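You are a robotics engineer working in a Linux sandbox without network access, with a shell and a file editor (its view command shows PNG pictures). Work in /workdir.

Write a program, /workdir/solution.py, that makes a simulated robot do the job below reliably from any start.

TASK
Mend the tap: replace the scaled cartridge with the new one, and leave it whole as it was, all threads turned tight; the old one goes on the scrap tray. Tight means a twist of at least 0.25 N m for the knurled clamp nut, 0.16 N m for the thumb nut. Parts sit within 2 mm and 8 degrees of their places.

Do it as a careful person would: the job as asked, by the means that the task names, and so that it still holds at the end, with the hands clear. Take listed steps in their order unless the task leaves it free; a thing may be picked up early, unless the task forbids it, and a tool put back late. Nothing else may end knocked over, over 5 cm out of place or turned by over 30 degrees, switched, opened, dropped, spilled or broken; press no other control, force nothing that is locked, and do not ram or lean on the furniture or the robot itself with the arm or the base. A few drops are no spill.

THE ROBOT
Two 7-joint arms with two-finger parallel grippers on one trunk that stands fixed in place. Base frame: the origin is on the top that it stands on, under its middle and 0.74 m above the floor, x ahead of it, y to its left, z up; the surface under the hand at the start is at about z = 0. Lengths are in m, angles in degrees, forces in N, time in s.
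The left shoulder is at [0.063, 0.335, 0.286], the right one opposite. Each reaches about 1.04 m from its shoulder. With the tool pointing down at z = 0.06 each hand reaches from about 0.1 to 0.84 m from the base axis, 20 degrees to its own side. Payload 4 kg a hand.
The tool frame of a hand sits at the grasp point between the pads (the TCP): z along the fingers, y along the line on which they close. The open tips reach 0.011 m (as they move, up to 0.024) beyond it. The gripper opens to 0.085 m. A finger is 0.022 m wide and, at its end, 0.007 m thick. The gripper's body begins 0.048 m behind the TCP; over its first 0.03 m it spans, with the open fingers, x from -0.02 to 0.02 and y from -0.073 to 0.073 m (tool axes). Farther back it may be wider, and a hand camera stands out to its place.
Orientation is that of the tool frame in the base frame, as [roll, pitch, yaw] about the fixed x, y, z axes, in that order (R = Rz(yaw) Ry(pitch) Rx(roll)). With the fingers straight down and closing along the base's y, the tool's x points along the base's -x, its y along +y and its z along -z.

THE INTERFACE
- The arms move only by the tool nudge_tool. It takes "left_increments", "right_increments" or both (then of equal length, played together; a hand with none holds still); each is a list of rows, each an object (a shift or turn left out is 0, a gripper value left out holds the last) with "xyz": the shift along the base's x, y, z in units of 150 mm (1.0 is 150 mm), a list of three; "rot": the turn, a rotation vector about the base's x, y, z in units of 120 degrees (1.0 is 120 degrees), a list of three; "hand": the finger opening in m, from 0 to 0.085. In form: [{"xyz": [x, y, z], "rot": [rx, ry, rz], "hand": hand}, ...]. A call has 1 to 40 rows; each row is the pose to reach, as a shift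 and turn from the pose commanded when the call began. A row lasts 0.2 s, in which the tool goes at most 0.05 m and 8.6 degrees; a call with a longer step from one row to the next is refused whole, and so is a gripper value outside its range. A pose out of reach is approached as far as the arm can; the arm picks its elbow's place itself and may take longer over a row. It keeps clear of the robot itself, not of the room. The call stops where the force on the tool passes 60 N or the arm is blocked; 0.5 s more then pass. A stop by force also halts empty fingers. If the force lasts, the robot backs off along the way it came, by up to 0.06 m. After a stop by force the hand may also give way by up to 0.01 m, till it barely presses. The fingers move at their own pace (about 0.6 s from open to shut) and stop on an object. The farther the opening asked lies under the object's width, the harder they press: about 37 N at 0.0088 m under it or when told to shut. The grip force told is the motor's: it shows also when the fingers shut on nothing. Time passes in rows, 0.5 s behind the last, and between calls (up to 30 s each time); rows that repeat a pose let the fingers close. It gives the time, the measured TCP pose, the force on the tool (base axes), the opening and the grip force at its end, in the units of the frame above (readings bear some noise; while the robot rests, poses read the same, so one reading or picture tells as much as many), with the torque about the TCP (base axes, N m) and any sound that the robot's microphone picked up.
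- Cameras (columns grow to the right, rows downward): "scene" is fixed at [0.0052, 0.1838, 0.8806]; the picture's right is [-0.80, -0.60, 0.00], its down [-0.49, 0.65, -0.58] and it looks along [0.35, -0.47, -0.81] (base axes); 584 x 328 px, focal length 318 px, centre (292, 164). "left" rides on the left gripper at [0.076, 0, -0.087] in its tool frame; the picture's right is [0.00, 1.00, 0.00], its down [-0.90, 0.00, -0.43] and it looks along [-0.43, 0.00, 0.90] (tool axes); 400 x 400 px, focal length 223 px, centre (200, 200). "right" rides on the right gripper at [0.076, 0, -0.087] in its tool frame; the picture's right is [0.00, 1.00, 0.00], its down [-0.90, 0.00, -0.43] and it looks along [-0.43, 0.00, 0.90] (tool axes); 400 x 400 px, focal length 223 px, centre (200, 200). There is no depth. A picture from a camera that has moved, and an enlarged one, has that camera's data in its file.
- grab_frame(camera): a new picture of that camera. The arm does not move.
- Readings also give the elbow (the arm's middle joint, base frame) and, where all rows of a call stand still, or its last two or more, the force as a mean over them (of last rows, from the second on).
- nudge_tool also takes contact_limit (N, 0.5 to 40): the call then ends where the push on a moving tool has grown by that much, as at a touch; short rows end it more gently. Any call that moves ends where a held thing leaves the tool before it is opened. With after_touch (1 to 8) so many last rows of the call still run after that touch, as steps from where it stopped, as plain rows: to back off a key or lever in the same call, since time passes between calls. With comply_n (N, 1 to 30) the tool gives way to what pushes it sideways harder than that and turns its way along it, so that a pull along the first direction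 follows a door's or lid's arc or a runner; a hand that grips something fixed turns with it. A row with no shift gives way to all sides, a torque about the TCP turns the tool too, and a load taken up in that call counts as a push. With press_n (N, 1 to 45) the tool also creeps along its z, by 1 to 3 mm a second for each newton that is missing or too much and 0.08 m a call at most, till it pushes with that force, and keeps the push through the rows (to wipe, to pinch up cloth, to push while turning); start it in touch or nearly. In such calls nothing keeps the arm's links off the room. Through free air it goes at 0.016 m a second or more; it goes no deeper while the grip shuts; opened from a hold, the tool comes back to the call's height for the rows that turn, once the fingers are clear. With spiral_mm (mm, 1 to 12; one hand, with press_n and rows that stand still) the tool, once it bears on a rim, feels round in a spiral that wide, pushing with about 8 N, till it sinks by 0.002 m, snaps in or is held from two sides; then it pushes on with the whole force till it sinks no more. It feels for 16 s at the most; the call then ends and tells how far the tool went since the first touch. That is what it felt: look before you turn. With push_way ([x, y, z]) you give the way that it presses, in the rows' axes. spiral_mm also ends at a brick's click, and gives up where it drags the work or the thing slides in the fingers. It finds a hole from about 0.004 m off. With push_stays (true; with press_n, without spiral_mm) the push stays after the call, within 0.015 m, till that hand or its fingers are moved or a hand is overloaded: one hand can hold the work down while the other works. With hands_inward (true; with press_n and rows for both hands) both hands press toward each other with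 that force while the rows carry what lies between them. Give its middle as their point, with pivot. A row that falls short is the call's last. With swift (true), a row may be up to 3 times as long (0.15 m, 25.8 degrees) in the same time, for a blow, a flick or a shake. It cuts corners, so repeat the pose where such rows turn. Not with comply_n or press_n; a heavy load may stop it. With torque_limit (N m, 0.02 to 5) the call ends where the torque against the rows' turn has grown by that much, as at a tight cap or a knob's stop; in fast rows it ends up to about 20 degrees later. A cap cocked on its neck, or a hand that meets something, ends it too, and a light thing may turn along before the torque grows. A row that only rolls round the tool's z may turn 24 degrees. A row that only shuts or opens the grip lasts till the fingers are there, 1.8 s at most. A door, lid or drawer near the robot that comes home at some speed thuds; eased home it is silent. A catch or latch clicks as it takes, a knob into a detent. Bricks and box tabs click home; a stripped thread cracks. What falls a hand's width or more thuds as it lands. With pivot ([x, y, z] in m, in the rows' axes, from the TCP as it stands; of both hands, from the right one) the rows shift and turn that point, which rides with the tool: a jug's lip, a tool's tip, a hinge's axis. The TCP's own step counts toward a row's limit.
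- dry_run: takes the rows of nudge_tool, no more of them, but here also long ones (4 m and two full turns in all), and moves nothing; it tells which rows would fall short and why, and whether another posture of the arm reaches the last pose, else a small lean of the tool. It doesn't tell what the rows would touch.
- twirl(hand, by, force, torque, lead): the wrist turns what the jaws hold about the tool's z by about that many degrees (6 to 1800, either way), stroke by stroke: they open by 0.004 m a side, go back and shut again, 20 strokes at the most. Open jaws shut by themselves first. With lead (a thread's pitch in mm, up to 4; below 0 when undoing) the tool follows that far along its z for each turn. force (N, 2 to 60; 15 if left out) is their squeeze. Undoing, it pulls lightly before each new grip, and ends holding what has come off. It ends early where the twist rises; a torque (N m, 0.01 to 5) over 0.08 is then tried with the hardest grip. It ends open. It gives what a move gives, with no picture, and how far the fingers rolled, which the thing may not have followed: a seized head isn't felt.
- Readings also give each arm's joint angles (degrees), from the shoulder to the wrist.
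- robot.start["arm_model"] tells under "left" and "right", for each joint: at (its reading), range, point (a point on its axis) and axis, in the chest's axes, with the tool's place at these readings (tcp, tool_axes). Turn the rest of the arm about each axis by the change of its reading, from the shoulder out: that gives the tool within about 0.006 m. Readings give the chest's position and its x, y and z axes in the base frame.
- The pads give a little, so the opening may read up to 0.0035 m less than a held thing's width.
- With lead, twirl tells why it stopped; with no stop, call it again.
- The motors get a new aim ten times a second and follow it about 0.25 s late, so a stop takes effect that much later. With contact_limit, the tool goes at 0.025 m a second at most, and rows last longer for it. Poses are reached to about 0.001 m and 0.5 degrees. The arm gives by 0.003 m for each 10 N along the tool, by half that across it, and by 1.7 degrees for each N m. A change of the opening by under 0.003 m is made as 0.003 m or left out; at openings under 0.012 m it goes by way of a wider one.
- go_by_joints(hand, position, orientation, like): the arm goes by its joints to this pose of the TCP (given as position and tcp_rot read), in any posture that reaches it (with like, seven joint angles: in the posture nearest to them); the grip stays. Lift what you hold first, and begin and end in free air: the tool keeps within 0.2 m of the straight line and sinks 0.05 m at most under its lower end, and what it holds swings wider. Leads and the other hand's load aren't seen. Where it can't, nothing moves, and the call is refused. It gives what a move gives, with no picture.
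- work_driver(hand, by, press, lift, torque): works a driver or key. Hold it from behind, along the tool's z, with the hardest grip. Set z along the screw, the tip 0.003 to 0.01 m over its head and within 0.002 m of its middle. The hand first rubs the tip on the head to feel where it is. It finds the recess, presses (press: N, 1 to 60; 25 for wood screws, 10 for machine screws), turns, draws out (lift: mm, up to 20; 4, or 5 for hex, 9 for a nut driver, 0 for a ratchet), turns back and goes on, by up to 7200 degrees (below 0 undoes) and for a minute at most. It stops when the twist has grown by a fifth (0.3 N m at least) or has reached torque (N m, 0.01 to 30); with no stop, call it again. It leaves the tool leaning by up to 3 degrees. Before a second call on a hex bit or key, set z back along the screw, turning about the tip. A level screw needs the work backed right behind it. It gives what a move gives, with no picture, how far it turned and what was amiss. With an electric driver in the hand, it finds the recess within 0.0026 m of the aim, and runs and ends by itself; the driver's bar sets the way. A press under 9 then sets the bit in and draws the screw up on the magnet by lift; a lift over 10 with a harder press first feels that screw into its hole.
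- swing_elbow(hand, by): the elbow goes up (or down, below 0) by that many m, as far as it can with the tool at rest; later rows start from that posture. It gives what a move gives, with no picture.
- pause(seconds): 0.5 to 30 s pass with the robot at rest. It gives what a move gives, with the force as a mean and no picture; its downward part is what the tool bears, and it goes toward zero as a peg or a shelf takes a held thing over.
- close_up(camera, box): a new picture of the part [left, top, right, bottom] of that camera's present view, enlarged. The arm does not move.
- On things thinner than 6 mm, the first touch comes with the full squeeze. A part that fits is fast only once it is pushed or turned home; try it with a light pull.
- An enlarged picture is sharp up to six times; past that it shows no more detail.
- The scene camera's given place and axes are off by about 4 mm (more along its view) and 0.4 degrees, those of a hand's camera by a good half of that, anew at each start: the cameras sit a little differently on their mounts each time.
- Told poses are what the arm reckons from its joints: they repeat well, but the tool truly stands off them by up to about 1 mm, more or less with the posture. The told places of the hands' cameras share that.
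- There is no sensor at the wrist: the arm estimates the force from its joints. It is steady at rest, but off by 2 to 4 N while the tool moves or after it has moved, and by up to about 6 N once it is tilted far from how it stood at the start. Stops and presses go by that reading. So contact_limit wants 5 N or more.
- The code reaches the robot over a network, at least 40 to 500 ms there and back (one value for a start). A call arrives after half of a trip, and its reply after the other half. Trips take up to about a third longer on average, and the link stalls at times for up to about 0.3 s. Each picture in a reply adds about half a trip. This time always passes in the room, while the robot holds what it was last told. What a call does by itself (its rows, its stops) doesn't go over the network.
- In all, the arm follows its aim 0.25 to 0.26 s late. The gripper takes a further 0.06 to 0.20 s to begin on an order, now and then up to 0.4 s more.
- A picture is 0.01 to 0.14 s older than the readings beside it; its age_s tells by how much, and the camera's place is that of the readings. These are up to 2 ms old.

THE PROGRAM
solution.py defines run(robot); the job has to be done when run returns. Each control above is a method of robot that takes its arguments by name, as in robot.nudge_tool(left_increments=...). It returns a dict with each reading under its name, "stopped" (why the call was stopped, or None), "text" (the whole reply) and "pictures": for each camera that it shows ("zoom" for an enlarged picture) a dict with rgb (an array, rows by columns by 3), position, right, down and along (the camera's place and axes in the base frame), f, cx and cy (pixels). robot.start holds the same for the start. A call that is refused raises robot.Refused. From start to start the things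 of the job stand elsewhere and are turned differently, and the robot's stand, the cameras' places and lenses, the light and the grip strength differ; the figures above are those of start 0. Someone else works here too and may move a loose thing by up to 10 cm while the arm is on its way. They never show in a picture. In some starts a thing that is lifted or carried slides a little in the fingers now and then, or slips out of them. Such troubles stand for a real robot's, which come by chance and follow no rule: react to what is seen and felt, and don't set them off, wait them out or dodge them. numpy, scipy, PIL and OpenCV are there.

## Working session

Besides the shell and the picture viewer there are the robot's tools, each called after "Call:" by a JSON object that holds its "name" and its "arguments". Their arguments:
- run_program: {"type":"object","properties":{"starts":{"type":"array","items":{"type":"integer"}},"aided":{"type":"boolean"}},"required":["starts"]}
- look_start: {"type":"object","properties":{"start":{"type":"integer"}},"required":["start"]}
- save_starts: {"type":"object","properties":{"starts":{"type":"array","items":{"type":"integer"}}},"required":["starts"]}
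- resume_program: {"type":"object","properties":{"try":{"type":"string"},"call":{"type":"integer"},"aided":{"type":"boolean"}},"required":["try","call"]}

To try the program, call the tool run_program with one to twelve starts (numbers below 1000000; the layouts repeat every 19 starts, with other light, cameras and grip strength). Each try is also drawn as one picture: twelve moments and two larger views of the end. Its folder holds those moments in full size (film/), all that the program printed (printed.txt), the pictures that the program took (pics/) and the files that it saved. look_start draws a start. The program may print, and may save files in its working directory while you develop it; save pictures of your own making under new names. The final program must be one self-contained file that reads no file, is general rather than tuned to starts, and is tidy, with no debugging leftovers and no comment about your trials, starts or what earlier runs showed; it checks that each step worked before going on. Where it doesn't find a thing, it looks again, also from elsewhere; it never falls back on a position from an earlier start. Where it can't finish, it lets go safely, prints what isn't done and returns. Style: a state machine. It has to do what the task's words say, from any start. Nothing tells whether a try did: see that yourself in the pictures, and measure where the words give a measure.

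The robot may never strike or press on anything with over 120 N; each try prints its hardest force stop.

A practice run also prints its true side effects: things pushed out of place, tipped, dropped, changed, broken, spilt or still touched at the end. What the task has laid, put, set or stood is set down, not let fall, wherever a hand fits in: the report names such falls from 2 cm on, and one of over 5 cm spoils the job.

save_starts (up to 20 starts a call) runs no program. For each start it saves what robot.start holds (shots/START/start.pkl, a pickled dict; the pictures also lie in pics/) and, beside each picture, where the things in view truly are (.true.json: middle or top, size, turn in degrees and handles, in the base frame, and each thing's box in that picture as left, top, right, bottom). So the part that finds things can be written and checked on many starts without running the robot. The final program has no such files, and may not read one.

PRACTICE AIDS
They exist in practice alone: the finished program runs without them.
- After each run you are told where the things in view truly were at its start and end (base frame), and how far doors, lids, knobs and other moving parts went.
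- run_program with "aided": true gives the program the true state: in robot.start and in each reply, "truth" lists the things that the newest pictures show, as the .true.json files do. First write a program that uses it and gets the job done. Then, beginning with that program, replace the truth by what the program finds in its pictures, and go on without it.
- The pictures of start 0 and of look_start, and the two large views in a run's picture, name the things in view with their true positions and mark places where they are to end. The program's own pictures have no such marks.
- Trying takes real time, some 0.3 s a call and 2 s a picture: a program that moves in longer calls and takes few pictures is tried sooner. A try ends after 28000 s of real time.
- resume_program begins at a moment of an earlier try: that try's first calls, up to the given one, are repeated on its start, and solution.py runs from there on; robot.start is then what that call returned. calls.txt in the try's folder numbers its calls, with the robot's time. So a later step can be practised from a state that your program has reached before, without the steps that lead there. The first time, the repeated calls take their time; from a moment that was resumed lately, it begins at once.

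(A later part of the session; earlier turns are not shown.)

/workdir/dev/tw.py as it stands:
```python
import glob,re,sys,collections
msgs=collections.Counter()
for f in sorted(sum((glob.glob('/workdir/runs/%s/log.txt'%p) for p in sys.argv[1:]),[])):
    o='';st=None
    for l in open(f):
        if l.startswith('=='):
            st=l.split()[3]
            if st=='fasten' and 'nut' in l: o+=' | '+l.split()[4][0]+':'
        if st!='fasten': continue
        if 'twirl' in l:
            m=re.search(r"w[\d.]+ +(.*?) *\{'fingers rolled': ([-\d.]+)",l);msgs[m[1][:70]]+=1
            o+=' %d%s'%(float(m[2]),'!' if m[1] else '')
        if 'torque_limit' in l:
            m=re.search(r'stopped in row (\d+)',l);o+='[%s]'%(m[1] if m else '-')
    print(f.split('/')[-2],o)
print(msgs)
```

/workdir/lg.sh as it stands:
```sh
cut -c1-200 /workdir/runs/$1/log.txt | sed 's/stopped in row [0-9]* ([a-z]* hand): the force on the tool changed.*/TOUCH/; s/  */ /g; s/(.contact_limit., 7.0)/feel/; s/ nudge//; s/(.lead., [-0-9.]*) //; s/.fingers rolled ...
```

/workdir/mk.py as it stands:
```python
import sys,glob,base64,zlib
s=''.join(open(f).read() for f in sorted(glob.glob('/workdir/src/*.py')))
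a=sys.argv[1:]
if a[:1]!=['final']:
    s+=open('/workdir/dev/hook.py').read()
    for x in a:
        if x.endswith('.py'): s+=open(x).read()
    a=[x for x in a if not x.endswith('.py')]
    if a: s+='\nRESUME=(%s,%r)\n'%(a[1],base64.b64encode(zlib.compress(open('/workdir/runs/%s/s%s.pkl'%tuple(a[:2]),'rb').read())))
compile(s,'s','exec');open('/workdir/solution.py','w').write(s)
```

View /workdir/runs/047_start62/film.png

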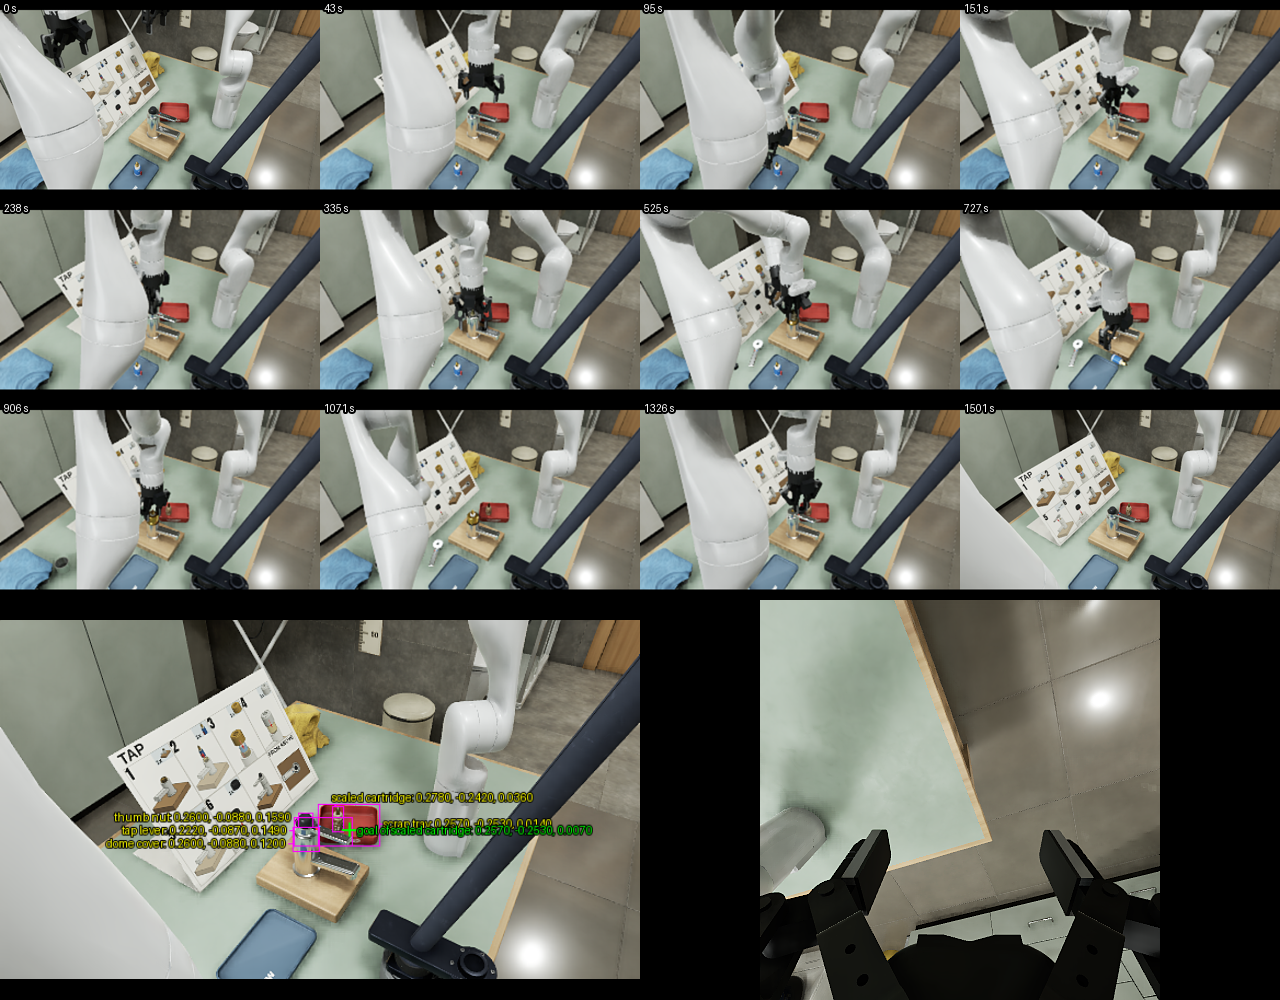

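```bash
cd /workdir && python mk.py
```

```text
(no output)
```

Call:
{"name": "run_program", "arguments": {"starts": [300,301,302,303,304,305,306,307,308,309,310,311]}}

```text
start 300: the program ran to its end; ended at 968 s after 509 calls; force stops 0; side effects: none; picture: runs/048_start300/film.png
truly, at the start (base frame, m): new cartridge middle [0.236, 0.069, 0.036], turned -98.0 degrees; tap lever middle [0.22, -0.09, 0.149], turned -90.0 degrees; dome cover middle [0.258, -0.09, 0.12], turned -90.0 degrees; thumb nut middle [0.258, -0.09, 0.159], turned -90.0 degrees; scrap tray middle [0.218, -0.333, 0.014], turned 40.0 degrees; mixer tap leaflet middle [0.56, -0.048, 0.133], turned -88.0 degrees; spare mixer tap middle [0.24, -0.09, 0.058], turned -90.0 degrees; blue spares tray middle [0.241, 0.088, 0.006], turned -98.0 degrees; yellow whale t-shirt middle [0.554, -0.497, 0.033], its own corners (two of the hem, then the upper outer ends) [[0.642, -0.462, 0.013], [0.56, -0.457, 0.002], [0.477, -0.429, 0.004], [0.589, -0.589, 0.001]], the middle of its top edge [0.473, -0.535, 0.006], 21% lying open; folded blue t-shirt middle [0.544, 0.294, 0.03], turned 91.0 degrees
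truly, at the end (base frame, m): tap lever middle [0.222, -0.087, 0.149], turned -90.0 degrees; dome cover middle [0.259, -0.087, 0.12], turned 79.0 degrees; thumb nut middle [0.259, -0.087, 0.159], turned 60.0 degrees; scaled cartridge middle [0.219, -0.336, 0.036], turned 41.0 degrees; scrap tray middle [0.218, -0.333, 0.014], turned 40.0 degrees
The tap is mended.

start 301: the program ran to its end; ended at 1033 s after 531 calls; force stops 0; side effects: none; picture: runs/048_start301/film.png
truly, at the start (base frame, m): new cartridge middle [0.173, -0.038, 0.036], turned -97.0 degrees; tap lever middle [0.171, -0.19, 0.149], turned -90.0 degrees; dome cover middle [0.208, -0.19, 0.12], turned -90.0 degrees; thumb nut middle [0.208, -0.19, 0.159], turned -90.0 degrees; scrap tray middle [0.204, -0.371, 0.014], turned 161.0 degrees; mixer tap leaflet middle [0.464, -0.228, 0.133], turned -82.0 degrees; yellow whale t-shirt middle [0.504, -0.597, 0.033], its own corners (two of the hem, then the upper outer ends) [[0.593, -0.562, 0.013], [0.51, -0.557, 0.002], [0.427, -0.529, 0.004], [0.54, -0.689, 0.001]], the middle of its top edge [0.423, -0.635, 0.006], 21% lying open; folded blue t-shirt middle [0.494, 0.194, 0.03], turned 91.0 degrees; folded grey t-shirt middle [0.498, 0.202, 0.01], turned 89.0 degrees
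truly, at the end (base frame, m): tap lever middle [0.172, -0.189, 0.149], turned -90.0 degrees; dome cover middle [0.209, -0.189, 0.12], turned -87.0 degrees; thumb nut middle [0.209, -0.189, 0.159], turned 27.0 degrees; scaled cartridge middle [0.203, -0.371, 0.036], turned -133.0 degrees; scrap tray middle [0.204, -0.371, 0.014], turned 161.0 degrees
#425 set_on (lever): it does not go on
#459 fetch (thumb nut): the fingers did not close on it
The tap is mended.

start 302: the program ran to its end; ended at 1051 s after 503 calls; force stops 0; side effects: none; picture: runs/048_start302/film.png
truly, at the start (base frame, m): new cartridge middle [0.183, 0.069, 0.036], turned -82.0 degrees; tap lever middle [0.171, -0.09, 0.149], turned -90.0 degrees; dome cover middle [0.208, -0.09, 0.12], turned -90.0 degrees; thumb nut middle [0.208, -0.09, 0.159], turned -90.0 degrees; scrap tray middle [0.202, -0.311, 0.014], turned -81.0 degrees; mixer tap leaflet middle [0.495, -0.153, 0.133], turned -88.0 degrees; yellow whale t-shirt middle [0.504, -0.497, 0.033], its own corners (two of the hem, then the upper outer ends) [[0.593, -0.462, 0.013], [0.51, -0.457, 0.002], [0.427, -0.429, 0.004], [0.54, -0.589, 0.001]], the middle of its top edge [0.423, -0.535, 0.006], 21% lying open; folded blue t-shirt middle [0.494, 0.294, 0.03], turned 91.0 degrees
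truly, at the end (base frame, m): tap lever middle [0.171, -0.089, 0.149], turned -91.0 degrees; dome cover middle [0.209, -0.09, 0.12], turned 87.0 degrees; thumb nut middle [0.209, -0.09, 0.159], turned 44.0 degrees; scaled cartridge middle [0.204, -0.31, 0.036], turned 125.0 degrees; scrap tray middle [0.202, -0.311, 0.014], turned -81.0 degrees
The tap is mended.

start 303: the program ran to its end; ended at 1079 s after 522 calls; force stops 0; side effects: none; picture: runs/048_start303/film.png
truly, at the start (base frame, m): new cartridge middle [0.271, 0.014, 0.036], turned -99.0 degrees; tap lever middle [0.27, -0.14, 0.149], turned -90.0 degrees; dome cover middle [0.308, -0.14, 0.12], turned -90.0 degrees; thumb nut middle [0.308, -0.14, 0.159], turned -90.0 degrees; scrap tray middle [0.214, -0.397, 0.014], turned 178.0 degrees; mixer tap leaflet middle [0.61, -0.122, 0.133], turned -94.0 degrees; yellow whale t-shirt middle [0.604, -0.547, 0.033], its own corners (two of the hem, then the upper outer ends) [[0.692, -0.512, 0.013], [0.61, -0.507, 0.002], [0.527, -0.479, 0.004], [0.639, -0.639, 0.001]], the middle of its top edge [0.523, -0.585, 0.006], 21% lying open; spare mixer tap middle [0.29, -0.14, 0.058], turned -90.0 degrees; blue spares tray middle [0.276, 0.034, 0.006], turned -99.0 degrees
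truly, at the end (base frame, m): tap lever middle [0.272, -0.141, 0.149], turned -87.0 degrees; dome cover middle [0.309, -0.139, 0.12], turned 81.0 degrees; thumb nut middle [0.309, -0.139, 0.159], turned 171.0 degrees; scaled cartridge middle [0.214, -0.381, 0.036], turned -146.0 degrees; scrap tray middle [0.214, -0.397, 0.014], turned 178.0 degrees
#217 take_off (clamp nut): it slipped out of the fingers
The tap is mended.

start 304: the program ran to its end; ended at 1043 s after 504 calls; force stops 0; side effects: none; picture: runs/048_start304/film.png
truly, at the start (base frame, m): new cartridge middle [0.266, 0.008, 0.036], turned -88.0 degrees; tap lever middle [0.27, -0.14, 0.149], turned -90.0 degrees; dome cover middle [0.308, -0.14, 0.12], turned -90.0 degrees; thumb nut middle [0.308, -0.14, 0.159], turned -90.0 degrees; scrap tray middle [0.248, -0.362, 0.014], turned -21.0 degrees; mixer tap leaflet middle [0.561, -0.24, 0.133], turned -91.0 degrees; yellow whale t-shirt middle [0.604, -0.547, 0.033], its own corners (two of the hem, then the upper outer ends) [[0.692, -0.512, 0.013], [0.61, -0.507, 0.002], [0.527, -0.479, 0.004], [0.639, -0.639, 0.001]], the middle of its top edge [0.523, -0.585, 0.006], 21% lying open; spare mixer tap middle [0.29, -0.14, 0.058], turned -90.0 degrees; folded blue t-shirt middle [0.594, 0.244, 0.03], turned 91.0 degrees; blue spares tray middle [0.267, 0.028, 0.006], turned -88.0 degrees; folded grey t-shirt middle [0.598, 0.251, 0.01], turned 89.0 degrees
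truly, at the end (base frame, m): tap lever middle [0.272, -0.138, 0.149], turned -91.0 degrees; dome cover middle [0.309, -0.139, 0.12], turned 82.0 degrees; thumb nut middle [0.309, -0.139, 0.159], turned -176.0 degrees; scaled cartridge middle [0.248, -0.362, 0.036], turned -152.0 degrees; scrap tray middle [0.248, -0.362, 0.014], turned -21.0 degrees
The tap is mended.

start 305: the program ran to its end; ended at 1039 s after 494 calls; force stops 0; side effects: none; picture: runs/048_start305/film.png
truly, at the start (base frame, m): new cartridge middle [0.171, 0.06, 0.036], turned -93.0 degrees; tap lever middle [0.17, -0.09, 0.149], turned -90.0 degrees; dome cover middle [0.208, -0.09, 0.12], turned -90.0 degrees; thumb nut middle [0.208, -0.09, 0.159], turned -90.0 degrees; scrap tray middle [0.185, -0.251, 0.014], turned 84.0 degrees; mixer tap leaflet middle [0.475, -0.115, 0.133], turned -103.0 degrees; yellow whale t-shirt middle [0.504, -0.497, 0.033], its own corners (two of the hem, then the upper outer ends) [[0.592, -0.462, 0.013], [0.51, -0.457, 0.002], [0.427, -0.429, 0.004], [0.539, -0.589, 0.001]], the middle of its top edge [0.423, -0.535, 0.006], 21% lying open
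truly, at the end (base frame, m): tap lever middle [0.172, -0.088, 0.149], turned -90.0 degrees; dome cover middle [0.209, -0.088, 0.12], turned 100.0 degrees; thumb nut middle [0.209, -0.088, 0.159], turned 46.0 degrees; scaled cartridge middle [0.187, -0.251, 0.036], turned 125.0 degrees; scrap tray middle [0.185, -0.251, 0.014], turned 84.0 degrees
The tap is mended.

start 306: the program ran to its end; ended at 1138 s after 511 calls; force stops 0; side effects: none; picture: runs/048_start306/film.png
truly, at the start (base frame, m): new cartridge middle [0.419, 0.3, 0.036], turned -136.0 degrees; tap lever middle [0.304, 0.205, 0.149], turned -135.0 degrees; dome cover middle [0.331, 0.178, 0.12], turned -135.0 degrees; thumb nut middle [0.331, 0.178, 0.159], turned -135.0 degrees; scrap tray middle [0.161, 0.115, 0.014], turned -86.0 degrees; mixer tap leaflet middle [0.499, -0.013, 0.133], turned -136.0 degrees; spare mixer tap middle [0.319, 0.191, 0.058], turned -135.0 degrees; blue spares tray middle [0.434, 0.313, 0.006], turned -136.0 degrees
truly, at the end (base frame, m): new cartridge middle [0.33, 0.178, 0.128], turned -137.0 degrees; tap lever middle [0.306, 0.204, 0.149], turned -138.0 degrees; dome cover middle [0.331, 0.176, 0.12], turned 122.0 degrees; thumb nut middle [0.331, 0.176, 0.159], turned 124.0 degrees; scaled cartridge middle [0.162, 0.113, 0.036], turned 31.0 degrees; scrap tray middle [0.161, 0.115, 0.014], turned -86.0 degrees
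The tap is mended.

start 307: the program ran to its end; ended at 1052 s after 511 calls; force stops 0; side effects: none; picture: runs/048_start307/film.png
truly, at the start (base frame, m): new cartridge middle [0.241, 0.363, 0.036], turned -87.0 degrees; tap lever middle [0.22, 0.21, 0.149], turned -90.0 degrees; dome cover middle [0.258, 0.21, 0.12], turned -90.0 degrees; thumb nut middle [0.258, 0.21, 0.159], turned -90.0 degrees; scrap tray middle [0.164, -0.004, 0.014], turned 171.0 degrees; mixer tap leaflet middle [0.512, 0.212, 0.133], turned -85.0 degrees; spare mixer tap middle [0.24, 0.21, 0.058], turned -90.0 degrees; yellow whale t-shirt middle [0.554, -0.197, 0.033], its own corners (two of the hem, then the upper outer ends) [[0.642, -0.162, 0.013], [0.56, -0.157, 0.002], [0.477, -0.129, 0.004], [0.589, -0.289, 0.001]], the middle of its top edge [0.473, -0.235, 0.006], 21% lying open; blue spares tray middle [0.242, 0.383, 0.006], turned -87.0 degrees; folded blue t-shirt middle [0.544, 0.594, 0.03], turned 91.0 degrees
truly, at the end (base frame, m): new cartridge middle [0.257, 0.209, 0.128], turned -90.0 degrees; tap lever middle [0.221, 0.209, 0.149], turned -90.0 degrees; dome cover middle [0.259, 0.209, 0.12], turned 166.0 degrees; thumb nut middle [0.259, 0.209, 0.159], turned 180.0 degrees; scaled cartridge middle [0.169, -0.003, 0.036], turned 131.0 degrees; scrap tray middle [0.164, -0.004, 0.014], turned 171.0 degrees
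The tap is mended.

start 308: the program ran to its end; ended at 1119 s after 503 calls; force stops 0; side effects: none; picture: runs/048_start308/film.png
truly, at the start (base frame, m): new cartridge middle [0.237, 0.369, 0.036], turned -90.0 degrees; tap lever middle [0.22, 0.21, 0.149], turned -90.0 degrees; dome cover middle [0.258, 0.21, 0.12], turned -90.0 degrees; thumb nut middle [0.258, 0.21, 0.159], turned -90.0 degrees; scrap tray middle [0.182, 0.01, 0.014], turned -161.0 degrees; mixer tap leaflet middle [0.563, 0.219, 0.133], turned -84.0 degrees; spare mixer tap middle [0.24, 0.21, 0.058], turned -90.0 degrees; folded blue t-shirt middle [0.544, 0.594, 0.03], turned 91.0 degrees; yellow whale t-shirt middle [0.554, -0.197, 0.033], its own corners (two of the hem, then the upper outer ends) [[0.642, -0.162, 0.013], [0.56, -0.157, 0.002], [0.477, -0.129, 0.004], [0.589, -0.289, 0.001]], the middle of its top edge [0.473, -0.235, 0.006], 21% lying open; blue spares tray middle [0.238, 0.389, 0.006], turned -90.0 degrees; folded grey t-shirt middle [0.548, 0.601, 0.01], turned 89.0 degrees
truly, at the end (base frame, m): new cartridge middle [0.257, 0.21, 0.128], turned -90.0 degrees; tap lever middle [0.221, 0.21, 0.149], turned -90.0 degrees; dome cover middle [0.258, 0.21, 0.12], turned 152.0 degrees; thumb nut middle [0.258, 0.21, 0.159], turned -176.0 degrees; scaled cartridge middle [0.183, 0.012, 0.036], turned 150.0 degrees; scrap tray middle [0.182, 0.01, 0.014], turned -161.0 degrees; blue spares tray middle [0.238, 0.389, 0.006], turned -90.0 degrees
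The tap is mended.

start 309: the program ran to its end; ended at 1133 s after 535 calls; force stops 0; side effects: none; picture: runs/048_start309/film.png
truly, at the start (base frame, m): new cartridge middle [0.218, 0.07, 0.036], turned -90.0 degrees; tap lever middle [0.221, -0.09, 0.149], turned -90.0 degrees; dome cover middle [0.258, -0.09, 0.12], turned -90.0 degrees; thumb nut middle [0.258, -0.09, 0.159], turned -90.0 degrees; scrap tray middle [0.257, -0.253, 0.014], turned -152.0 degrees; mixer tap leaflet middle [0.505, -0.158, 0.133], turned -91.0 degrees; yellow whale t-shirt middle [0.554, -0.497, 0.033], its own corners (two of the hem, then the upper outer ends) [[0.643, -0.462, 0.013], [0.56, -0.457, 0.002], [0.477, -0.429, 0.004], [0.59, -0.589, 0.001]], the middle of its top edge [0.473, -0.535, 0.006], 21% lying open; folded blue t-shirt middle [0.544, 0.294, 0.03], turned 91.0 degrees; spare mixer tap middle [0.241, -0.09, 0.058], turned -90.0 degrees; folded grey t-shirt middle [0.548, 0.302, 0.01], turned 89.0 degrees; blue spares tray middle [0.22, 0.09, 0.006], turned -90.0 degrees
truly, at the end (base frame, m): tap lever middle [0.221, -0.089, 0.149], turned -91.0 degrees; dome cover middle [0.258, -0.09, 0.12], turned -59.0 degrees; thumb nut middle [0.258, -0.09, 0.159], turned 62.0 degrees; scaled cartridge middle [0.259, -0.254, 0.036], turned 45.0 degrees; scrap tray middle [0.257, -0.253, 0.014], turned -152.0 degrees
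#325 fetch (clamp nut): the fingers did not close on it
The tap is mended.

start 310: the program ran to its end; ended at 1303 s after 523 calls; force stops 0; side effects: none; picture: runs/048_start310/film.png
truly, at the start (base frame, m): new cartridge middle [0.244, -0.027, 0.036], turned -96.0 degrees; tap lever middle [0.221, -0.19, 0.149], turned -90.0 degrees; dome cover middle [0.258, -0.19, 0.12], turned -90.0 degrees; thumb nut middle [0.258, -0.19, 0.159], turned -90.0 degrees; scrap tray middle [0.213, -0.444, 0.014], turned 9.0 degrees; mixer tap leaflet middle [0.502, -0.239, 0.133], turned -81.0 degrees; yellow whale t-shirt middle [0.554, -0.597, 0.033], its own corners (two of the hem, then the upper outer ends) [[0.643, -0.562, 0.013], [0.56, -0.557, 0.002], [0.477, -0.529, 0.004], [0.59, -0.689, 0.001]], the middle of its top edge [0.473, -0.635, 0.006], 21% lying open
truly, at the end (base frame, m): tap lever middle [0.221, -0.189, 0.149], turned -91.0 degrees; dome cover middle [0.259, -0.19, 0.12], turned 99.0 degrees; thumb nut middle [0.259, -0.19, 0.159], turned 64.0 degrees; scaled cartridge middle [0.212, -0.443, 0.036], turned -139.0 degrees; scrap tray middle [0.213, -0.444, 0.014], turned 9.0 degrees
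The tap is mended.

start 311: the program ran to its end; ended at 1111 s after 516 calls; force stops 0; side effects: none; picture: runs/048_start311/film.png
truly, at the start (base frame, m): new cartridge middle [0.232, 0.368, 0.036], turned -98.0 degrees; tap lever middle [0.22, 0.21, 0.149], turned -90.0 degrees; dome cover middle [0.258, 0.21, 0.12], turned -90.0 degrees; thumb nut middle [0.258, 0.21, 0.159], turned -90.0 degrees; scrap tray middle [0.187, -0.004, 0.014], turned 171.0 degrees; folded blue t-shirt middle [0.544, 0.594, 0.03], turned 91.0 degrees; mixer tap leaflet middle [0.565, 0.18, 0.133], turned -87.0 degrees; folded grey t-shirt middle [0.548, 0.601, 0.01], turned 89.0 degrees; spare mixer tap middle [0.24, 0.21, 0.058], turned -90.0 degrees; yellow whale t-shirt middle [0.554, -0.197, 0.033], its own corners (two of the hem, then the upper outer ends) [[0.642, -0.162, 0.013], [0.56, -0.157, 0.002], [0.477, -0.129, 0.004], [0.589, -0.289, 0.001]], the middle of its top edge [0.473, -0.235, 0.006], 21% lying open; blue spares tray middle [0.237, 0.388, 0.006], turned -98.0 degrees
truly, at the end (base frame, m): new cartridge middle [0.258, 0.208, 0.128], turned -88.0 degrees; tap lever middle [0.222, 0.207, 0.149], turned -88.0 degrees; dome cover middle [0.26, 0.208, 0.12], turned -168.0 degrees; thumb nut middle [0.26, 0.208, 0.159], turned 160.0 degrees; scaled cartridge middle [0.189, -0.003, 0.036], turned 129.0 degrees; scrap tray middle [0.187, -0.004, 0.014], turned 171.0 degrees; blue spares tray middle [0.237, 0.388, 0.006], turned -98.0 degrees
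#361 fetch (dome cover): it is not where it was
The tap is mended.
```

```bash
cd /workdir && sh lg.sh 048_start301 | sed -n '/fetch lever/,$p' | head -70; python dev/tw.py '048_*'
```

```text
== #400 t752 fetch lever
 check_place fit p[56] 0.57 [331.4 128.7 3.6] y143.3 l10.3 0.2s
 #411 l feel [303.5 149. 26. ] F [ 0.6 -0.9 2.2] M-0.11 w33.8 
 #412 l [303.5 149.1 25.7] F [ 1.3 -2.1 1.6] M-0.05 w18.6 
== #413 t765 set_on lever
 check_tap hunt p[57] 0.49 [ 209. -187.5 0.4] y-179.5 l0.0 0.1s
 check_tap fit p[58] 0.42 [ 209. -188.8 0.4] y-179.5 l0.0 0.6s
 check_grip fit p[59] 0.51 [ 187. -189.5 219. ] y-179.2 l0.1 0.2s
 check_grip fit p[59] 0.61 [ 186. -189.5 217.8] y-178.8 l1.2 0.3s
 grip [34.51 0. 22.18] pitch -10.2 spin 180.0 -> [33.72 -0.11 23.6 ] pitch -9.1 spin -179.7 None
 #424 l feel [ 180.2 -189. 183.3] F [ 0.5 -1.9 2.5] M-0.25 w18.6 TOUCH
 #425 l ('press_n', 12) ('spiral_mm', 3) [ 177.9 -189. 169.8] F [ 1. -1.7 2.2] M-0.07 w18.6 stopped in row 5 (left hand): it sank and bears again, or is held from {'the left tool went sinc
!! TROUBLE it does not go on
== #425 t783 recover lever
== #426 t786 set_on lever
 check_tap hunt p[60] 0.48 [ 209.2 -187.5 0.4] y-179.4 l0.0 0.1s
 check_tap fit p[61] 0.43 [ 208.9 -189. 0.4] y-179.4 l0.0 0.6s
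 check_grip fit p[62] 0.27 [ 186.4 -190.1 216.4] y-179.2 l0.1 0.1s
 check_grip fit p[62] 0.64 [ 184.4 -190.3 213.2] y-179.8 l2.0 0.2s
 grip [33.72 -0.11 23.6 ] pitch -9.1 spin -179.7 -> [34.37 0.28 28.56] pitch -7.1 spin -179.7 None
 #439 l feel [ 178.1 -189.4 173.5] F [0.2 0. 2.5] M-0.18 w18.6 TOUCH
 #440 l ('press_n', 12) ('spiral_mm', 3) [ 177. -188.6 170.6] F [ 0.7 -3.2 -0.5] M-0.26 w19.4 stopped in row 5 (left hand): it sank and bears again, or is held from {'the left tool went sinc
== #442 t808 fasten lever
 measure fit p[63, 64] 0.54 [ 209.6 -189.1 138.9] y-180.0 l3.2 1.3s
== #448 t816 fetch thumb nut
 check_place fit p[65] 0.57 [330.5 59.4 0. ] y-63.4 l0.2 0.1s
 #458 l feel [330.7 59.2 27.2] F [ 0.4 -2.3 2.6] M-0.12 w40.3 
 #459 l [330.7 59.2 27.1] F [ 0.5 -2.3 2.6] M-0.12 w0.0 
!! TROUBLE the fingers did not close on it
== #459 t827 recover thumb nut
== #461 t832 search thumb nut
 look_round hunt p[66] 0.58 [298.3 -22.6 0. ] y1.7 l0.0 0.6s
 fit_fallen hunt p[67, 68] 0.64 [298.1 -22.8 0. ] y2.0 l0.0 0.4s
 fit_fallen fit p[67, 68] 0.68 [298. -22.8 0.7] y1.8 l0.0 0.1s
 fit_leaning fit p[67, 68] 0.69 [298.1 -22.8 0.6] y1.7 l0.9 0.1s
 fit_leaning fit p[67, 68] 0.69 [298.1 -22.8 0.7] y79.9 l0.8 0.1s
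 fit_leaning fit p[67, 68] 0.69 [298.1 -22.8 0.6] y119.9 l0.8 0.1s
 fit_leaning fit p[67, 68] 0.69 [298.1 -22.8 0.6] y-160.1 l0.8 0.1s
== #470 t844 fetch thumb nut
 check_place fit p[69] 0.61 [298.3 -22.5 0.7] y-2.2 l0.0 0.1s
 #481 l feel [297.7 -22.2 27.1] F [ 1.2 -0.7 2. ] M-0.08 w40.3 
 #482 l [297.9 -22.3 28.1] F [ 0.7 -0.9 2.4] M-0.05 w23.9 
== #483 t858 set_on thumb nut
 check_tap hunt p[70] 0.63 [ 208.9 -188.2 0.4] y-179.3 l0.0 0.1s
 check_tap fit p[71] 0.49 [ 208.7 -188.6 0.4] y-179.3 l0.0 0.6s
 check_grip fit p[72] 0.48 [ 150.7 -151.3 208.6] y20.4 l0.3 0.1s
 check_grip fit p[72] 0.52 [ 150.1 -150.9 207.4] y20.4 l0.3 0.1s
 grip [ 0.29 0. 27.41] pitch 0.1 spin 54.3 -> [-0.27 -0.12 28.69] pitch 0.1 spin 54.3 None
 #496 l feel [ 209.6 -188.6 183.3] F [0. 0.3 1.9] M0.02 w23.9 TOUCH
== #498 t873 fasten thumb nut
 #502 l feel [ 208.1 -188.6 182.2] F [-0.1 0.4 1.6] M-0.17 w39.9 
 #503 l twirl ('by', 540) ('force', 30) ('torque', 0.26) [ 210.3 -188.7 181. ] F [-0.6 0.4 -0.1] M-0.15 w36.1 {540.0, 'strokes': 4}
 #506 l twirl ('by', 540) ('force', 30) ('torque', 0.26) [ 209.6 -188.5 179.1] F [ 0.9 -0.8 2.5] M0.09 w36.1 {540.0, 'strokes': 4}
 #510 l twirl ('by', 540) ('force', 30) ('torque', 0.26) [ 208.9 -189.8 177.3] F [0.5 0.2 2.2] M-0.21 w36.5 the twist at the wrist rose to the torque asked for {360.
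 #512 l [ 209. -188.8 179.4] F [ 0.1 -1.3 0.6] M-0.23 w24.7 
 #513 l ('torque_limit', 0.26) [ 209.1 -188.7 179.3] F [ 1. -0.4 0.7] M-0.21 w24.7 stopped in row 7 (left hand): the torque grew by the amount asked; the 
 measure fit p[73, 74] 0.48 [ 209.2 -189. 152.5] y-179.3 l0.6 0.5s
== #521 t1014 inspect 
 find_tray hunt p[75] 0.61 [ 205.7 -370.7 0. ] y160.9 l0.0 0.2s
 check_place fit p[76] 0.64 [ 205.1 -372.1 3.1] y137.8 l0.3 0.2s
END cpu 47
048_start300  | c: 540 540 1![4] | t: 540 540 380![3]
048_start301  | c: 540 540 1![9] | t: 540 540 360![7]
048_start302  | c: 540 540 12![14] | t: 540 540 355![19]
048_start303  | c: 540 540 1![14] | t: 540 540 370![4]
048_start304  | c: 540 540 1![18] | t: 540 540 360![-] 1![4]
048_start305  | c: 540 540 1![4] | t: 540 540 361![6]
048_start306  | c: 540 505![7] | t: 540 540 350![-] 2![7]
048_start307  | c: 540 540 17![-] 11![-] 1![5] | t: 540 540 350![18]
048_start308  | c: 540 505![4] | t: 540 540 378![9]
048_start309  | c: 540 504![5] | t: 540 540 355![4]
048_start310  | c: 540 540 1![-] 1![-] 1![-] 1![4] | t: 540 540 361![-] 2![4]
048_start311  | c: 540 540 2![4] | t: 540 540 376![3]
Counter({'': 45, 'the twist at the wrist rose to the torque asked for': 32})
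```

```bash
cd /workdir && cat dev/drop2.py && python mk.py dev/drop2.py
```

```text
def setup(j):
    rng = np.random.default_rng(int(np.asarray(j.arm.whole_picture['rgb']).sum()))
    kinds = [('put_down', THUMB_NUT), ('put_down', LEVER), ('put_down', DOME), ('put_down', CLAMP_NUT), ('put_down', OLD_CARTRIDGE),
             ('set_on', NEW_CARTRIDGE), ('set_on', CLAMP_NUT), ('set_on', DOME), ('set_on', LEVER), ('set_on', THUMB_NUT)]
    w = np.array([1, 2, .7, .7, 1.5, 3, .7, .7, 2, 1.5]); todo = [kinds[k] for k in rng.choice(10, 3, False, w / w.sum())]
    _log('PLAN', [(a, b.name) for a, b in todo])
    move = Arm.move
    def m(s, *goals, **k):
        if j.held and s is j.arm and (_J[1], j.held) in todo and s.miss(goals[-1]) > 0.04 and (_J[1] == 'put_down' or goals[-1][2, 3] > 0.15):
            if _J[1] == 'put_down' or rng.random() < 0.6 or s.tool[2, 3] > 0.15:
                todo.remove((_J[1], j.held)); way = s.route(goals, 0.028); n = int(rng.integers(0, len(way)))
                rows = s.rows(way[:n + 3][:40]); rows[s.name + '_increments'][min(n, 39)]['hand'] = j.held.width + 0.012
                s.call('nudge_tool', **rows); _log('DROP', j.held.name, 0, round(way[n][2, 3], 3), _d(way[n] @ FLIP))
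                s.least_opening = None; raise Trouble('forced slip')
        return move(s, *goals, **k)
    Arm.move = m
```

Call:
{"name": "run_program", "arguments": {"starts": [59,63,73,74,75,77,78,80,81,82], "aided": true}}

```text
start 59: the program ran to its end; ended at 1377 s after 874 calls; force stops 0; side effects: none; picture: runs/049_start59/film.png
truly, at the start (base frame, m): new cartridge middle [0.419, 0.3, 0.036], turned -136.0 degrees; tap lever middle [0.304, 0.205, 0.149], turned -135.0 degrees; dome cover middle [0.331, 0.178, 0.12], turned -135.0 degrees; thumb nut middle [0.331, 0.178, 0.159], turned -135.0 degrees; scrap tray middle [0.161, 0.115, 0.014], turned -86.0 degrees; mixer tap leaflet middle [0.499, -0.013, 0.133], turned -136.0 degrees; spare mixer tap middle [0.319, 0.191, 0.058], turned -135.0 degrees; blue spares tray middle [0.434, 0.313, 0.006], turned -136.0 degrees
truly, at the end (base frame, m): new cartridge middle [0.33, 0.179, 0.128], turned -134.0 degrees; tap lever middle [0.172, -0.167, 0.007], turned -12.0 degrees; dome cover middle [0.331, 0.178, 0.12], turned 130.0 degrees; scaled cartridge middle [0.179, 0.115, 0.036], turned 16.0 degrees; scrap tray middle [0.161, 0.115, 0.014], turned -86.0 degrees
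#137 put_down (lever): forced slip
#272 put_down (scaled cartridge): forced slip
#378 set_on (clamp nut): forced slip
#562 turn_lever_over (lever): the right hand did not arrive. 
#566 put_down (lever): it slipped out of the fingers
Not done: fit the lever; fit the thumb nut

start 63: the program ran to its end; ended at 1198 s after 648 calls; force stops 0; side effects: none; picture: runs/049_start63/film.png
truly, at the start (base frame, m): new cartridge middle [0.244, -0.027, 0.036], turned -96.0 degrees; tap lever middle [0.221, -0.19, 0.149], turned -90.0 degrees; dome cover middle [0.258, -0.19, 0.12], turned -90.0 degrees; thumb nut middle [0.258, -0.19, 0.159], turned -90.0 degrees; scrap tray middle [0.213, -0.444, 0.014], turned 9.0 degrees; mixer tap leaflet middle [0.502, -0.239, 0.133], turned -81.0 degrees; folded blue t-shirt middle [0.544, 0.194, 0.03], turned 91.0 degrees; yellow whale t-shirt middle [0.554, -0.597, 0.033], its own corners (two of the hem, then the upper outer ends) [[0.643, -0.562, 0.013], [0.56, -0.557, 0.002], [0.477, -0.529, 0.004], [0.59, -0.689, 0.001]], the middle of its top edge [0.473, -0.635, 0.006], 21% lying open; folded grey t-shirt middle [0.548, 0.202, 0.01], turned 89.0 degrees; spare mixer tap middle [0.241, -0.19, 0.058], turned -90.0 degrees; blue spares tray middle [0.248, -0.007, 0.006], turned -96.0 degrees
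truly, at the end (base frame, m): new cartridge middle [0.257, -0.189, 0.128], turned -89.0 degrees; tap lever middle [0.194, -0.075, 0.016], turned 115.0 degrees; knurled clamp nut middle [0.367, 0.147, 0.013], turned 31.0 degrees; dome cover middle [0.367, 0.087, 0.018], turned 56.0 degrees; thumb nut middle [0.4, 0.05, 0.007], turned -13.0 degrees; scaled cartridge middle [0.213, -0.443, 0.036], turned -158.0 degrees; scrap tray middle [0.213, -0.444, 0.014], turned 9.0 degrees
#136 take_off (lever): it slipped out of the fingers
#173 put_down (lever): forced slip
#335 set_on (new cartridge): forced slip
#454 set_on (clamp nut): it slipped out of the fingers
#474 fetch (clamp nut): the fingers did not close on it
#554 set_on (clamp nut): it slipped out of the fingers
#575 fetch (clamp nut): the hand met something on its way down
#594 fetch (clamp nut): the hand met something on its way down
#613 fetch (clamp nut): the hand met something on its way down
#633 fetch (clamp nut): the hand met something on its way down
Not done: fit the clamp nut; fit the dome cover; fit the lever; fit the thumb nut

start 73: the program ran to its end; ended at 3024 s after 1501 calls; force stops 0; side effects: none; picture: runs/049_start73/film.png
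truly, at the start (base frame, m): new cartridge middle [0.173, -0.038, 0.036], turned -97.0 degrees; tap lever middle [0.17, -0.19, 0.149], turned -90.0 degrees; dome cover middle [0.208, -0.19, 0.12], turned -90.0 degrees; thumb nut middle [0.208, -0.19, 0.159], turned -90.0 degrees; scrap tray middle [0.204, -0.371, 0.014], turned 161.0 degrees; mixer tap leaflet middle [0.464, -0.228, 0.133], turned -82.0 degrees; yellow whale t-shirt middle [0.504, -0.597, 0.033], its own corners (two of the hem, then the upper outer ends) [[0.592, -0.562, 0.013], [0.51, -0.557, 0.002], [0.427, -0.529, 0.004], [0.539, -0.689, 0.001]], the middle of its top edge [0.423, -0.635, 0.006], 21% lying open; folded blue t-shirt middle [0.494, 0.194, 0.03], turned 91.0 degrees; folded grey t-shirt middle [0.498, 0.201, 0.01], turned 89.0 degrees
truly, at the end (base frame, m): new cartridge middle [0.207, -0.189, 0.128], turned -88.0 degrees; tap lever middle [0.175, -0.105, 0.018], turned -89.0 degrees; dome cover middle [0.208, -0.189, 0.12], turned 155.0 degrees; thumb nut middle [0.329, 0.055, 0.007], turned 139.0 degrees; scaled cartridge middle [0.202, -0.371, 0.036], turned -133.0 degrees; scrap tray middle [0.204, -0.371, 0.014], turned 161.0 degrees; folded blue t-shirt middle [0.494, 0.194, 0.03], turned 91.0 degrees; folded grey t-shirt middle [0.498, 0.201, 0.01], turned 89.0 degrees
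#286 set_on (new cartridge): forced slip
#466 fetch (dome cover): the hand met something on its way down
#498 set_on (dome cover): forced slip
#566 set_on (lever): forced slip
#631 search (lever): it was not found
#742 search (lever): it was not found
#897 search (lever): it was not found
#1179 pull_out (lever): the hand cannot get at it
#1332 pull_out (lever): the hand cannot get at it
       ~~~~~~~~~~~~^^^^^^^^^^^^^^^^^^^^^^^^^^
  File "solution.py", line 1279, in examine
    views = self.two_views(middle, 0.15 if part is LEVER else 0.11)
  File "solution.py", line 1189, in two_views
    return [self.arm.look(target, size) for rolls in (nearer, -nearer)
            ~~~~~~~~~~~~~^^^^^^^^^^^^^^
  File "solution.py", line 2021, in _l
    v = _look(s, *a, **k); _N[1] += 1; v.n = _N[1]
  File "solution.py", line 906, in look
    picture = self.robot.close_up(camera=self.name, box=box)["pictures"]["zoom"]
              ~~~~~~~~~~~~~~~~~~~^^^^^^^^^^^^^^^^^^^^^^^^^^^
  File "solution.py", line 2005, in f
    assert _N[0] < 1500, 'cap'
           ^^^^^^^^^^^^
AssertionError: cap

start 74: the program ran to its end; ended at 3839 s after 1501 calls; force stops 0; side effects: none; picture: runs/049_start74/film.png
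truly, at the start (base frame, m): new cartridge middle [0.183, 0.069, 0.036], turned -82.0 degrees; tap lever middle [0.171, -0.09, 0.149], turned -90.0 degrees; dome cover middle [0.208, -0.09, 0.12], turned -90.0 degrees; thumb nut middle [0.208, -0.09, 0.159], turned -90.0 degrees; scrap tray middle [0.202, -0.311, 0.014], turned -81.0 degrees; mixer tap leaflet middle [0.495, -0.153, 0.133], turned -88.0 degrees; yellow whale t-shirt middle [0.504, -0.497, 0.033], its own corners (two of the hem, then the upper outer ends) [[0.593, -0.462, 0.013], [0.51, -0.457, 0.002], [0.427, -0.429, 0.004], [0.54, -0.589, 0.001]], the middle of its top edge [0.423, -0.535, 0.006], 21% lying open
truly, at the end (base frame, m): new cartridge middle [0.207, -0.089, 0.128], turned -91.0 degrees; tap lever middle [0.241, -0.035, 0.045], turned -178.0 degrees; dome cover middle [0.209, -0.089, 0.12], turned 81.0 degrees; thumb nut middle [0.311, 0.093, 0.007], turned -45.0 degrees; scaled cartridge middle [0.204, -0.312, 0.036], turned 21.0 degrees; scrap tray middle [0.202, -0.311, 0.014], turned -81.0 degrees
#112 put_down (thumb nut): forced slip
#306 put_down (scaled cartridge): forced slip
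#503 set_on (lever): forced slip
#558 search (lever): it was not found
#688 pull_out (lever): the fingers did not close on it
#783 search (lever): it was not found
#1273 pull_out (lever): the hand cannot get at it
#1431 pull_out (lever): the hand cannot get at it
       ~~~~~~~~~~~~^^^^^^^^^^^^^^^^^^^^^^^^^^
  File "solution.py", line 1279, in examine
    views = self.two_views(middle, 0.15 if part is LEVER else 0.11)
  File "solution.py", line 1189, in two_views
    return [self.arm.look(target, size) for rolls in (nearer, -nearer)
            ~~~~~~~~~~~~~^^^^^^^^^^^^^^
  File "solution.py", line 2021, in _l
    v = _look(s, *a, **k); _N[1] += 1; v.n = _N[1]
  File "solution.py", line 906, in look
    picture = self.robot.close_up(camera=self.name, box=box)["pictures"]["zoom"]
              ~~~~~~~~~~~~~~~~~~~^^^^^^^^^^^^^^^^^^^^^^^^^^^
  File "solution.py", line 2005, in f
    assert _N[0] < 1500, 'cap'
           ^^^^^^^^^^^^
AssertionError: cap

start 75: the program ran to its end; ended at 1236 s after 649 calls; force stops 0; side effects: none; picture: runs/049_start75/film.png
truly, at the start (base frame, m): new cartridge middle [0.271, 0.014, 0.036], turned -99.0 degrees; tap lever middle [0.27, -0.14, 0.149], turned -90.0 degrees; dome cover middle [0.308, -0.14, 0.12], turned -90.0 degrees; thumb nut middle [0.308, -0.14, 0.159], turned -90.0 degrees; scrap tray middle [0.214, -0.397, 0.014], turned 178.0 degrees; mixer tap leaflet middle [0.61, -0.122, 0.133], turned -94.0 degrees; spare mixer tap middle [0.29, -0.14, 0.058], turned -90.0 degrees; blue spares tray middle [0.276, 0.034, 0.006], turned -99.0 degrees
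truly, at the end (base frame, m): tap lever middle [0.271, -0.137, 0.149], turned -92.0 degrees; dome cover middle [0.308, -0.138, 0.12], turned 31.0 degrees; thumb nut middle [0.308, -0.138, 0.159], turned -164.0 degrees; scaled cartridge middle [0.214, -0.415, 0.036], turned -39.0 degrees; scrap tray middle [0.214, -0.397, 0.014], turned 178.0 degrees
#132 put_down (lever): forced slip
#272 put_down (scaled cartridge): forced slip
#475 set_on (dome cover): forced slip
The tap is mended.

start 77: the program ran to its end; ended at 1388 s after 615 calls; force stops 0; side effects: none; picture: runs/049_start77/film.png
truly, at the start (base frame, m): new cartridge middle [0.171, 0.06, 0.036], turned -93.0 degrees; tap lever middle [0.17, -0.09, 0.149], turned -90.0 degrees; dome cover middle [0.208, -0.09, 0.12], turned -90.0 degrees; thumb nut middle [0.208, -0.09, 0.159], turned -90.0 degrees; scrap tray middle [0.185, -0.251, 0.014], turned 84.0 degrees; mixer tap leaflet middle [0.475, -0.115, 0.133], turned -103.0 degrees; yellow whale t-shirt middle [0.504, -0.497, 0.033], its own corners (two of the hem, then the upper outer ends) [[0.592, -0.462, 0.013], [0.51, -0.457, 0.002], [0.427, -0.429, 0.004], [0.539, -0.589, 0.001]], the middle of its top edge [0.423, -0.535, 0.006], 21% lying open; spare mixer tap middle [0.19, -0.09, 0.058], turned -90.0 degrees
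truly, at the end (base frame, m): tap lever middle [0.171, -0.09, 0.149], turned -90.0 degrees; dome cover middle [0.208, -0.09, 0.12], turned 82.0 degrees; thumb nut middle [0.208, -0.09, 0.159], turned -41.0 degrees; scaled cartridge middle [0.186, -0.253, 0.036], turned 107.0 degrees; scrap tray middle [0.185, -0.251, 0.014], turned 84.0 degrees
#226 put_down (clamp nut): forced slip
#299 put_down (scaled cartridge): forced slip
#539 set_on (thumb nut): forced slip
The tap is mended.

start 78: the program ran to its end; ended at 1202 s after 580 calls; force stops 0; side effects: none; picture: runs/049_start78/film.png
truly, at the start (base frame, m): new cartridge middle [0.419, 0.3, 0.036], turned -136.0 degrees; tap lever middle [0.304, 0.205, 0.149], turned -135.0 degrees; dome cover middle [0.331, 0.178, 0.12], turned -135.0 degrees; thumb nut middle [0.331, 0.178, 0.159], turned -135.0 degrees; scrap tray middle [0.161, 0.115, 0.014], turned -86.0 degrees; mixer tap leaflet middle [0.499, -0.013, 0.133], turned -136.0 degrees; spare mixer tap middle [0.319, 0.191, 0.058], turned -135.0 degrees; blue spares tray middle [0.434, 0.313, 0.006], turned -136.0 degrees
truly, at the end (base frame, m): new cartridge middle [0.33, 0.179, 0.128], turned -136.0 degrees; tap lever middle [0.306, 0.205, 0.149], turned -136.0 degrees; dome cover middle [0.331, 0.178, 0.12], turned 133.0 degrees; thumb nut middle [0.331, 0.178, 0.159], turned -162.0 degrees; scaled cartridge middle [0.163, 0.114, 0.036], turned 60.0 degrees; scrap tray middle [0.161, 0.115, 0.014], turned -86.0 degrees
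#108 put_down (thumb nut): forced slip
#134 put_down (lever): forced slip
#438 set_on (lever): forced slip
The tap is mended.

start 80: the program ran to its end; ended at 1236 s after 688 calls; force stops 0; side effects: none; picture: runs/049_start80/film.png
truly, at the start (base frame, m): new cartridge middle [0.237, 0.369, 0.036], turned -90.0 degrees; tap lever middle [0.22, 0.21, 0.149], turned -90.0 degrees; dome cover middle [0.258, 0.21, 0.12], turned -90.0 degrees; thumb nut middle [0.258, 0.21, 0.159], turned -90.0 degrees; scrap tray middle [0.182, 0.011, 0.014], turned -161.0 degrees; mixer tap leaflet middle [0.563, 0.219, 0.133], turned -84.0 degrees; yellow whale t-shirt middle [0.554, -0.197, 0.033], its own corners (two of the hem, then the upper outer ends) [[0.643, -0.162, 0.013], [0.56, -0.157, 0.002], [0.477, -0.129, 0.004], [0.59, -0.289, 0.001]], the middle of its top edge [0.473, -0.235, 0.006], 21% lying open; folded blue t-shirt middle [0.543, 0.594, 0.03], turned 91.0 degrees
truly, at the end (base frame, m): new cartridge middle [0.257, 0.21, 0.128], turned -91.0 degrees; tap lever middle [0.221, 0.21, 0.149], turned -91.0 degrees; dome cover middle [0.259, 0.21, 0.12], turned 171.0 degrees; thumb nut middle [0.259, 0.21, 0.159], turned -177.0 degrees; scaled cartridge middle [0.184, 0.013, 0.036], turned 150.0 degrees; scrap tray middle [0.182, 0.011, 0.014], turned -161.0 degrees; blue spares tray middle [0.238, 0.389, 0.006], turned -90.0 degrees
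#164 put_down (dome cover): forced slip
#294 set_on (new cartridge): forced slip
#532 set_on (thumb nut): forced slip
The tap is mended.

start 81: the program ran to its end; ended at 1435 s after 700 calls; force stops 0; side effects: none; picture: runs/049_start81/film.png
truly, at the start (base frame, m): new cartridge middle [0.218, 0.07, 0.036], turned -90.0 degrees; tap lever middle [0.221, -0.09, 0.149], turned -90.0 degrees; dome cover middle [0.258, -0.09, 0.12], turned -90.0 degrees; thumb nut middle [0.258, -0.09, 0.159], turned -90.0 degrees; scrap tray middle [0.257, -0.253, 0.014], turned -152.0 degrees; mixer tap leaflet middle [0.505, -0.158, 0.133], turned -91.0 degrees; yellow whale t-shirt middle [0.554, -0.497, 0.033], its own corners (two of the hem, then the upper outer ends) [[0.643, -0.462, 0.013], [0.56, -0.457, 0.002], [0.477, -0.429, 0.004], [0.59, -0.589, 0.001]], the middle of its top edge [0.473, -0.535, 0.006], 21% lying open; spare mixer tap middle [0.241, -0.09, 0.058], turned -90.0 degrees
truly, at the end (base frame, m): tap lever middle [0.221, -0.088, 0.149], turned -92.0 degrees; dome cover middle [0.258, -0.089, 0.12], turned -57.0 degrees; thumb nut middle [0.258, -0.089, 0.159], turned -132.0 degrees; scaled cartridge middle [0.258, -0.254, 0.036], turned 44.0 degrees; scrap tray middle [0.257, -0.253, 0.014], turned -152.0 degrees
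#136 put_down (lever): forced slip
#346 set_on (clamp nut): forced slip
#625 set_on (thumb nut): forced slip
The tap is mended.

start 82: the program ran to its end; ended at 1504 s after 703 calls; force stops 0; side effects: none; picture: runs/049_start82/film.png
truly, at the start (base frame, m): new cartridge middle [0.244, -0.027, 0.036], turned -96.0 degrees; tap lever middle [0.22, -0.19, 0.149], turned -90.0 degrees; dome cover middle [0.258, -0.19, 0.12], turned -90.0 degrees; thumb nut middle [0.258, -0.19, 0.159], turned -90.0 degrees; scrap tray middle [0.213, -0.444, 0.014], turned 9.0 degrees; mixer tap leaflet middle [0.502, -0.239, 0.133], turned -81.0 degrees; folded blue t-shirt middle [0.544, 0.194, 0.03], turned 91.0 degrees; folded grey t-shirt middle [0.548, 0.201, 0.01], turned 89.0 degrees; blue spares tray middle [0.248, -0.007, 0.006], turned -96.0 degrees; spare mixer tap middle [0.24, -0.19, 0.058], turned -90.0 degrees; yellow whale t-shirt middle [0.554, -0.597, 0.033], its own corners (two of the hem, then the upper outer ends) [[0.642, -0.562, 0.013], [0.56, -0.557, 0.002], [0.477, -0.529, 0.004], [0.589, -0.689, 0.001]], the middle of its top edge [0.473, -0.635, 0.006], 21% lying open
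truly, at the end (base frame, m): scaled cartridge middle [0.211, -0.429, 0.036], turned -139.0 degrees; scrap tray middle [0.213, -0.445, 0.014], turned 9.0 degrees
#334 set_on (clamp nut): forced slip
#424 set_on (dome cover): forced slip
#588 set_on (lever): forced slip
The tap is mended.
```

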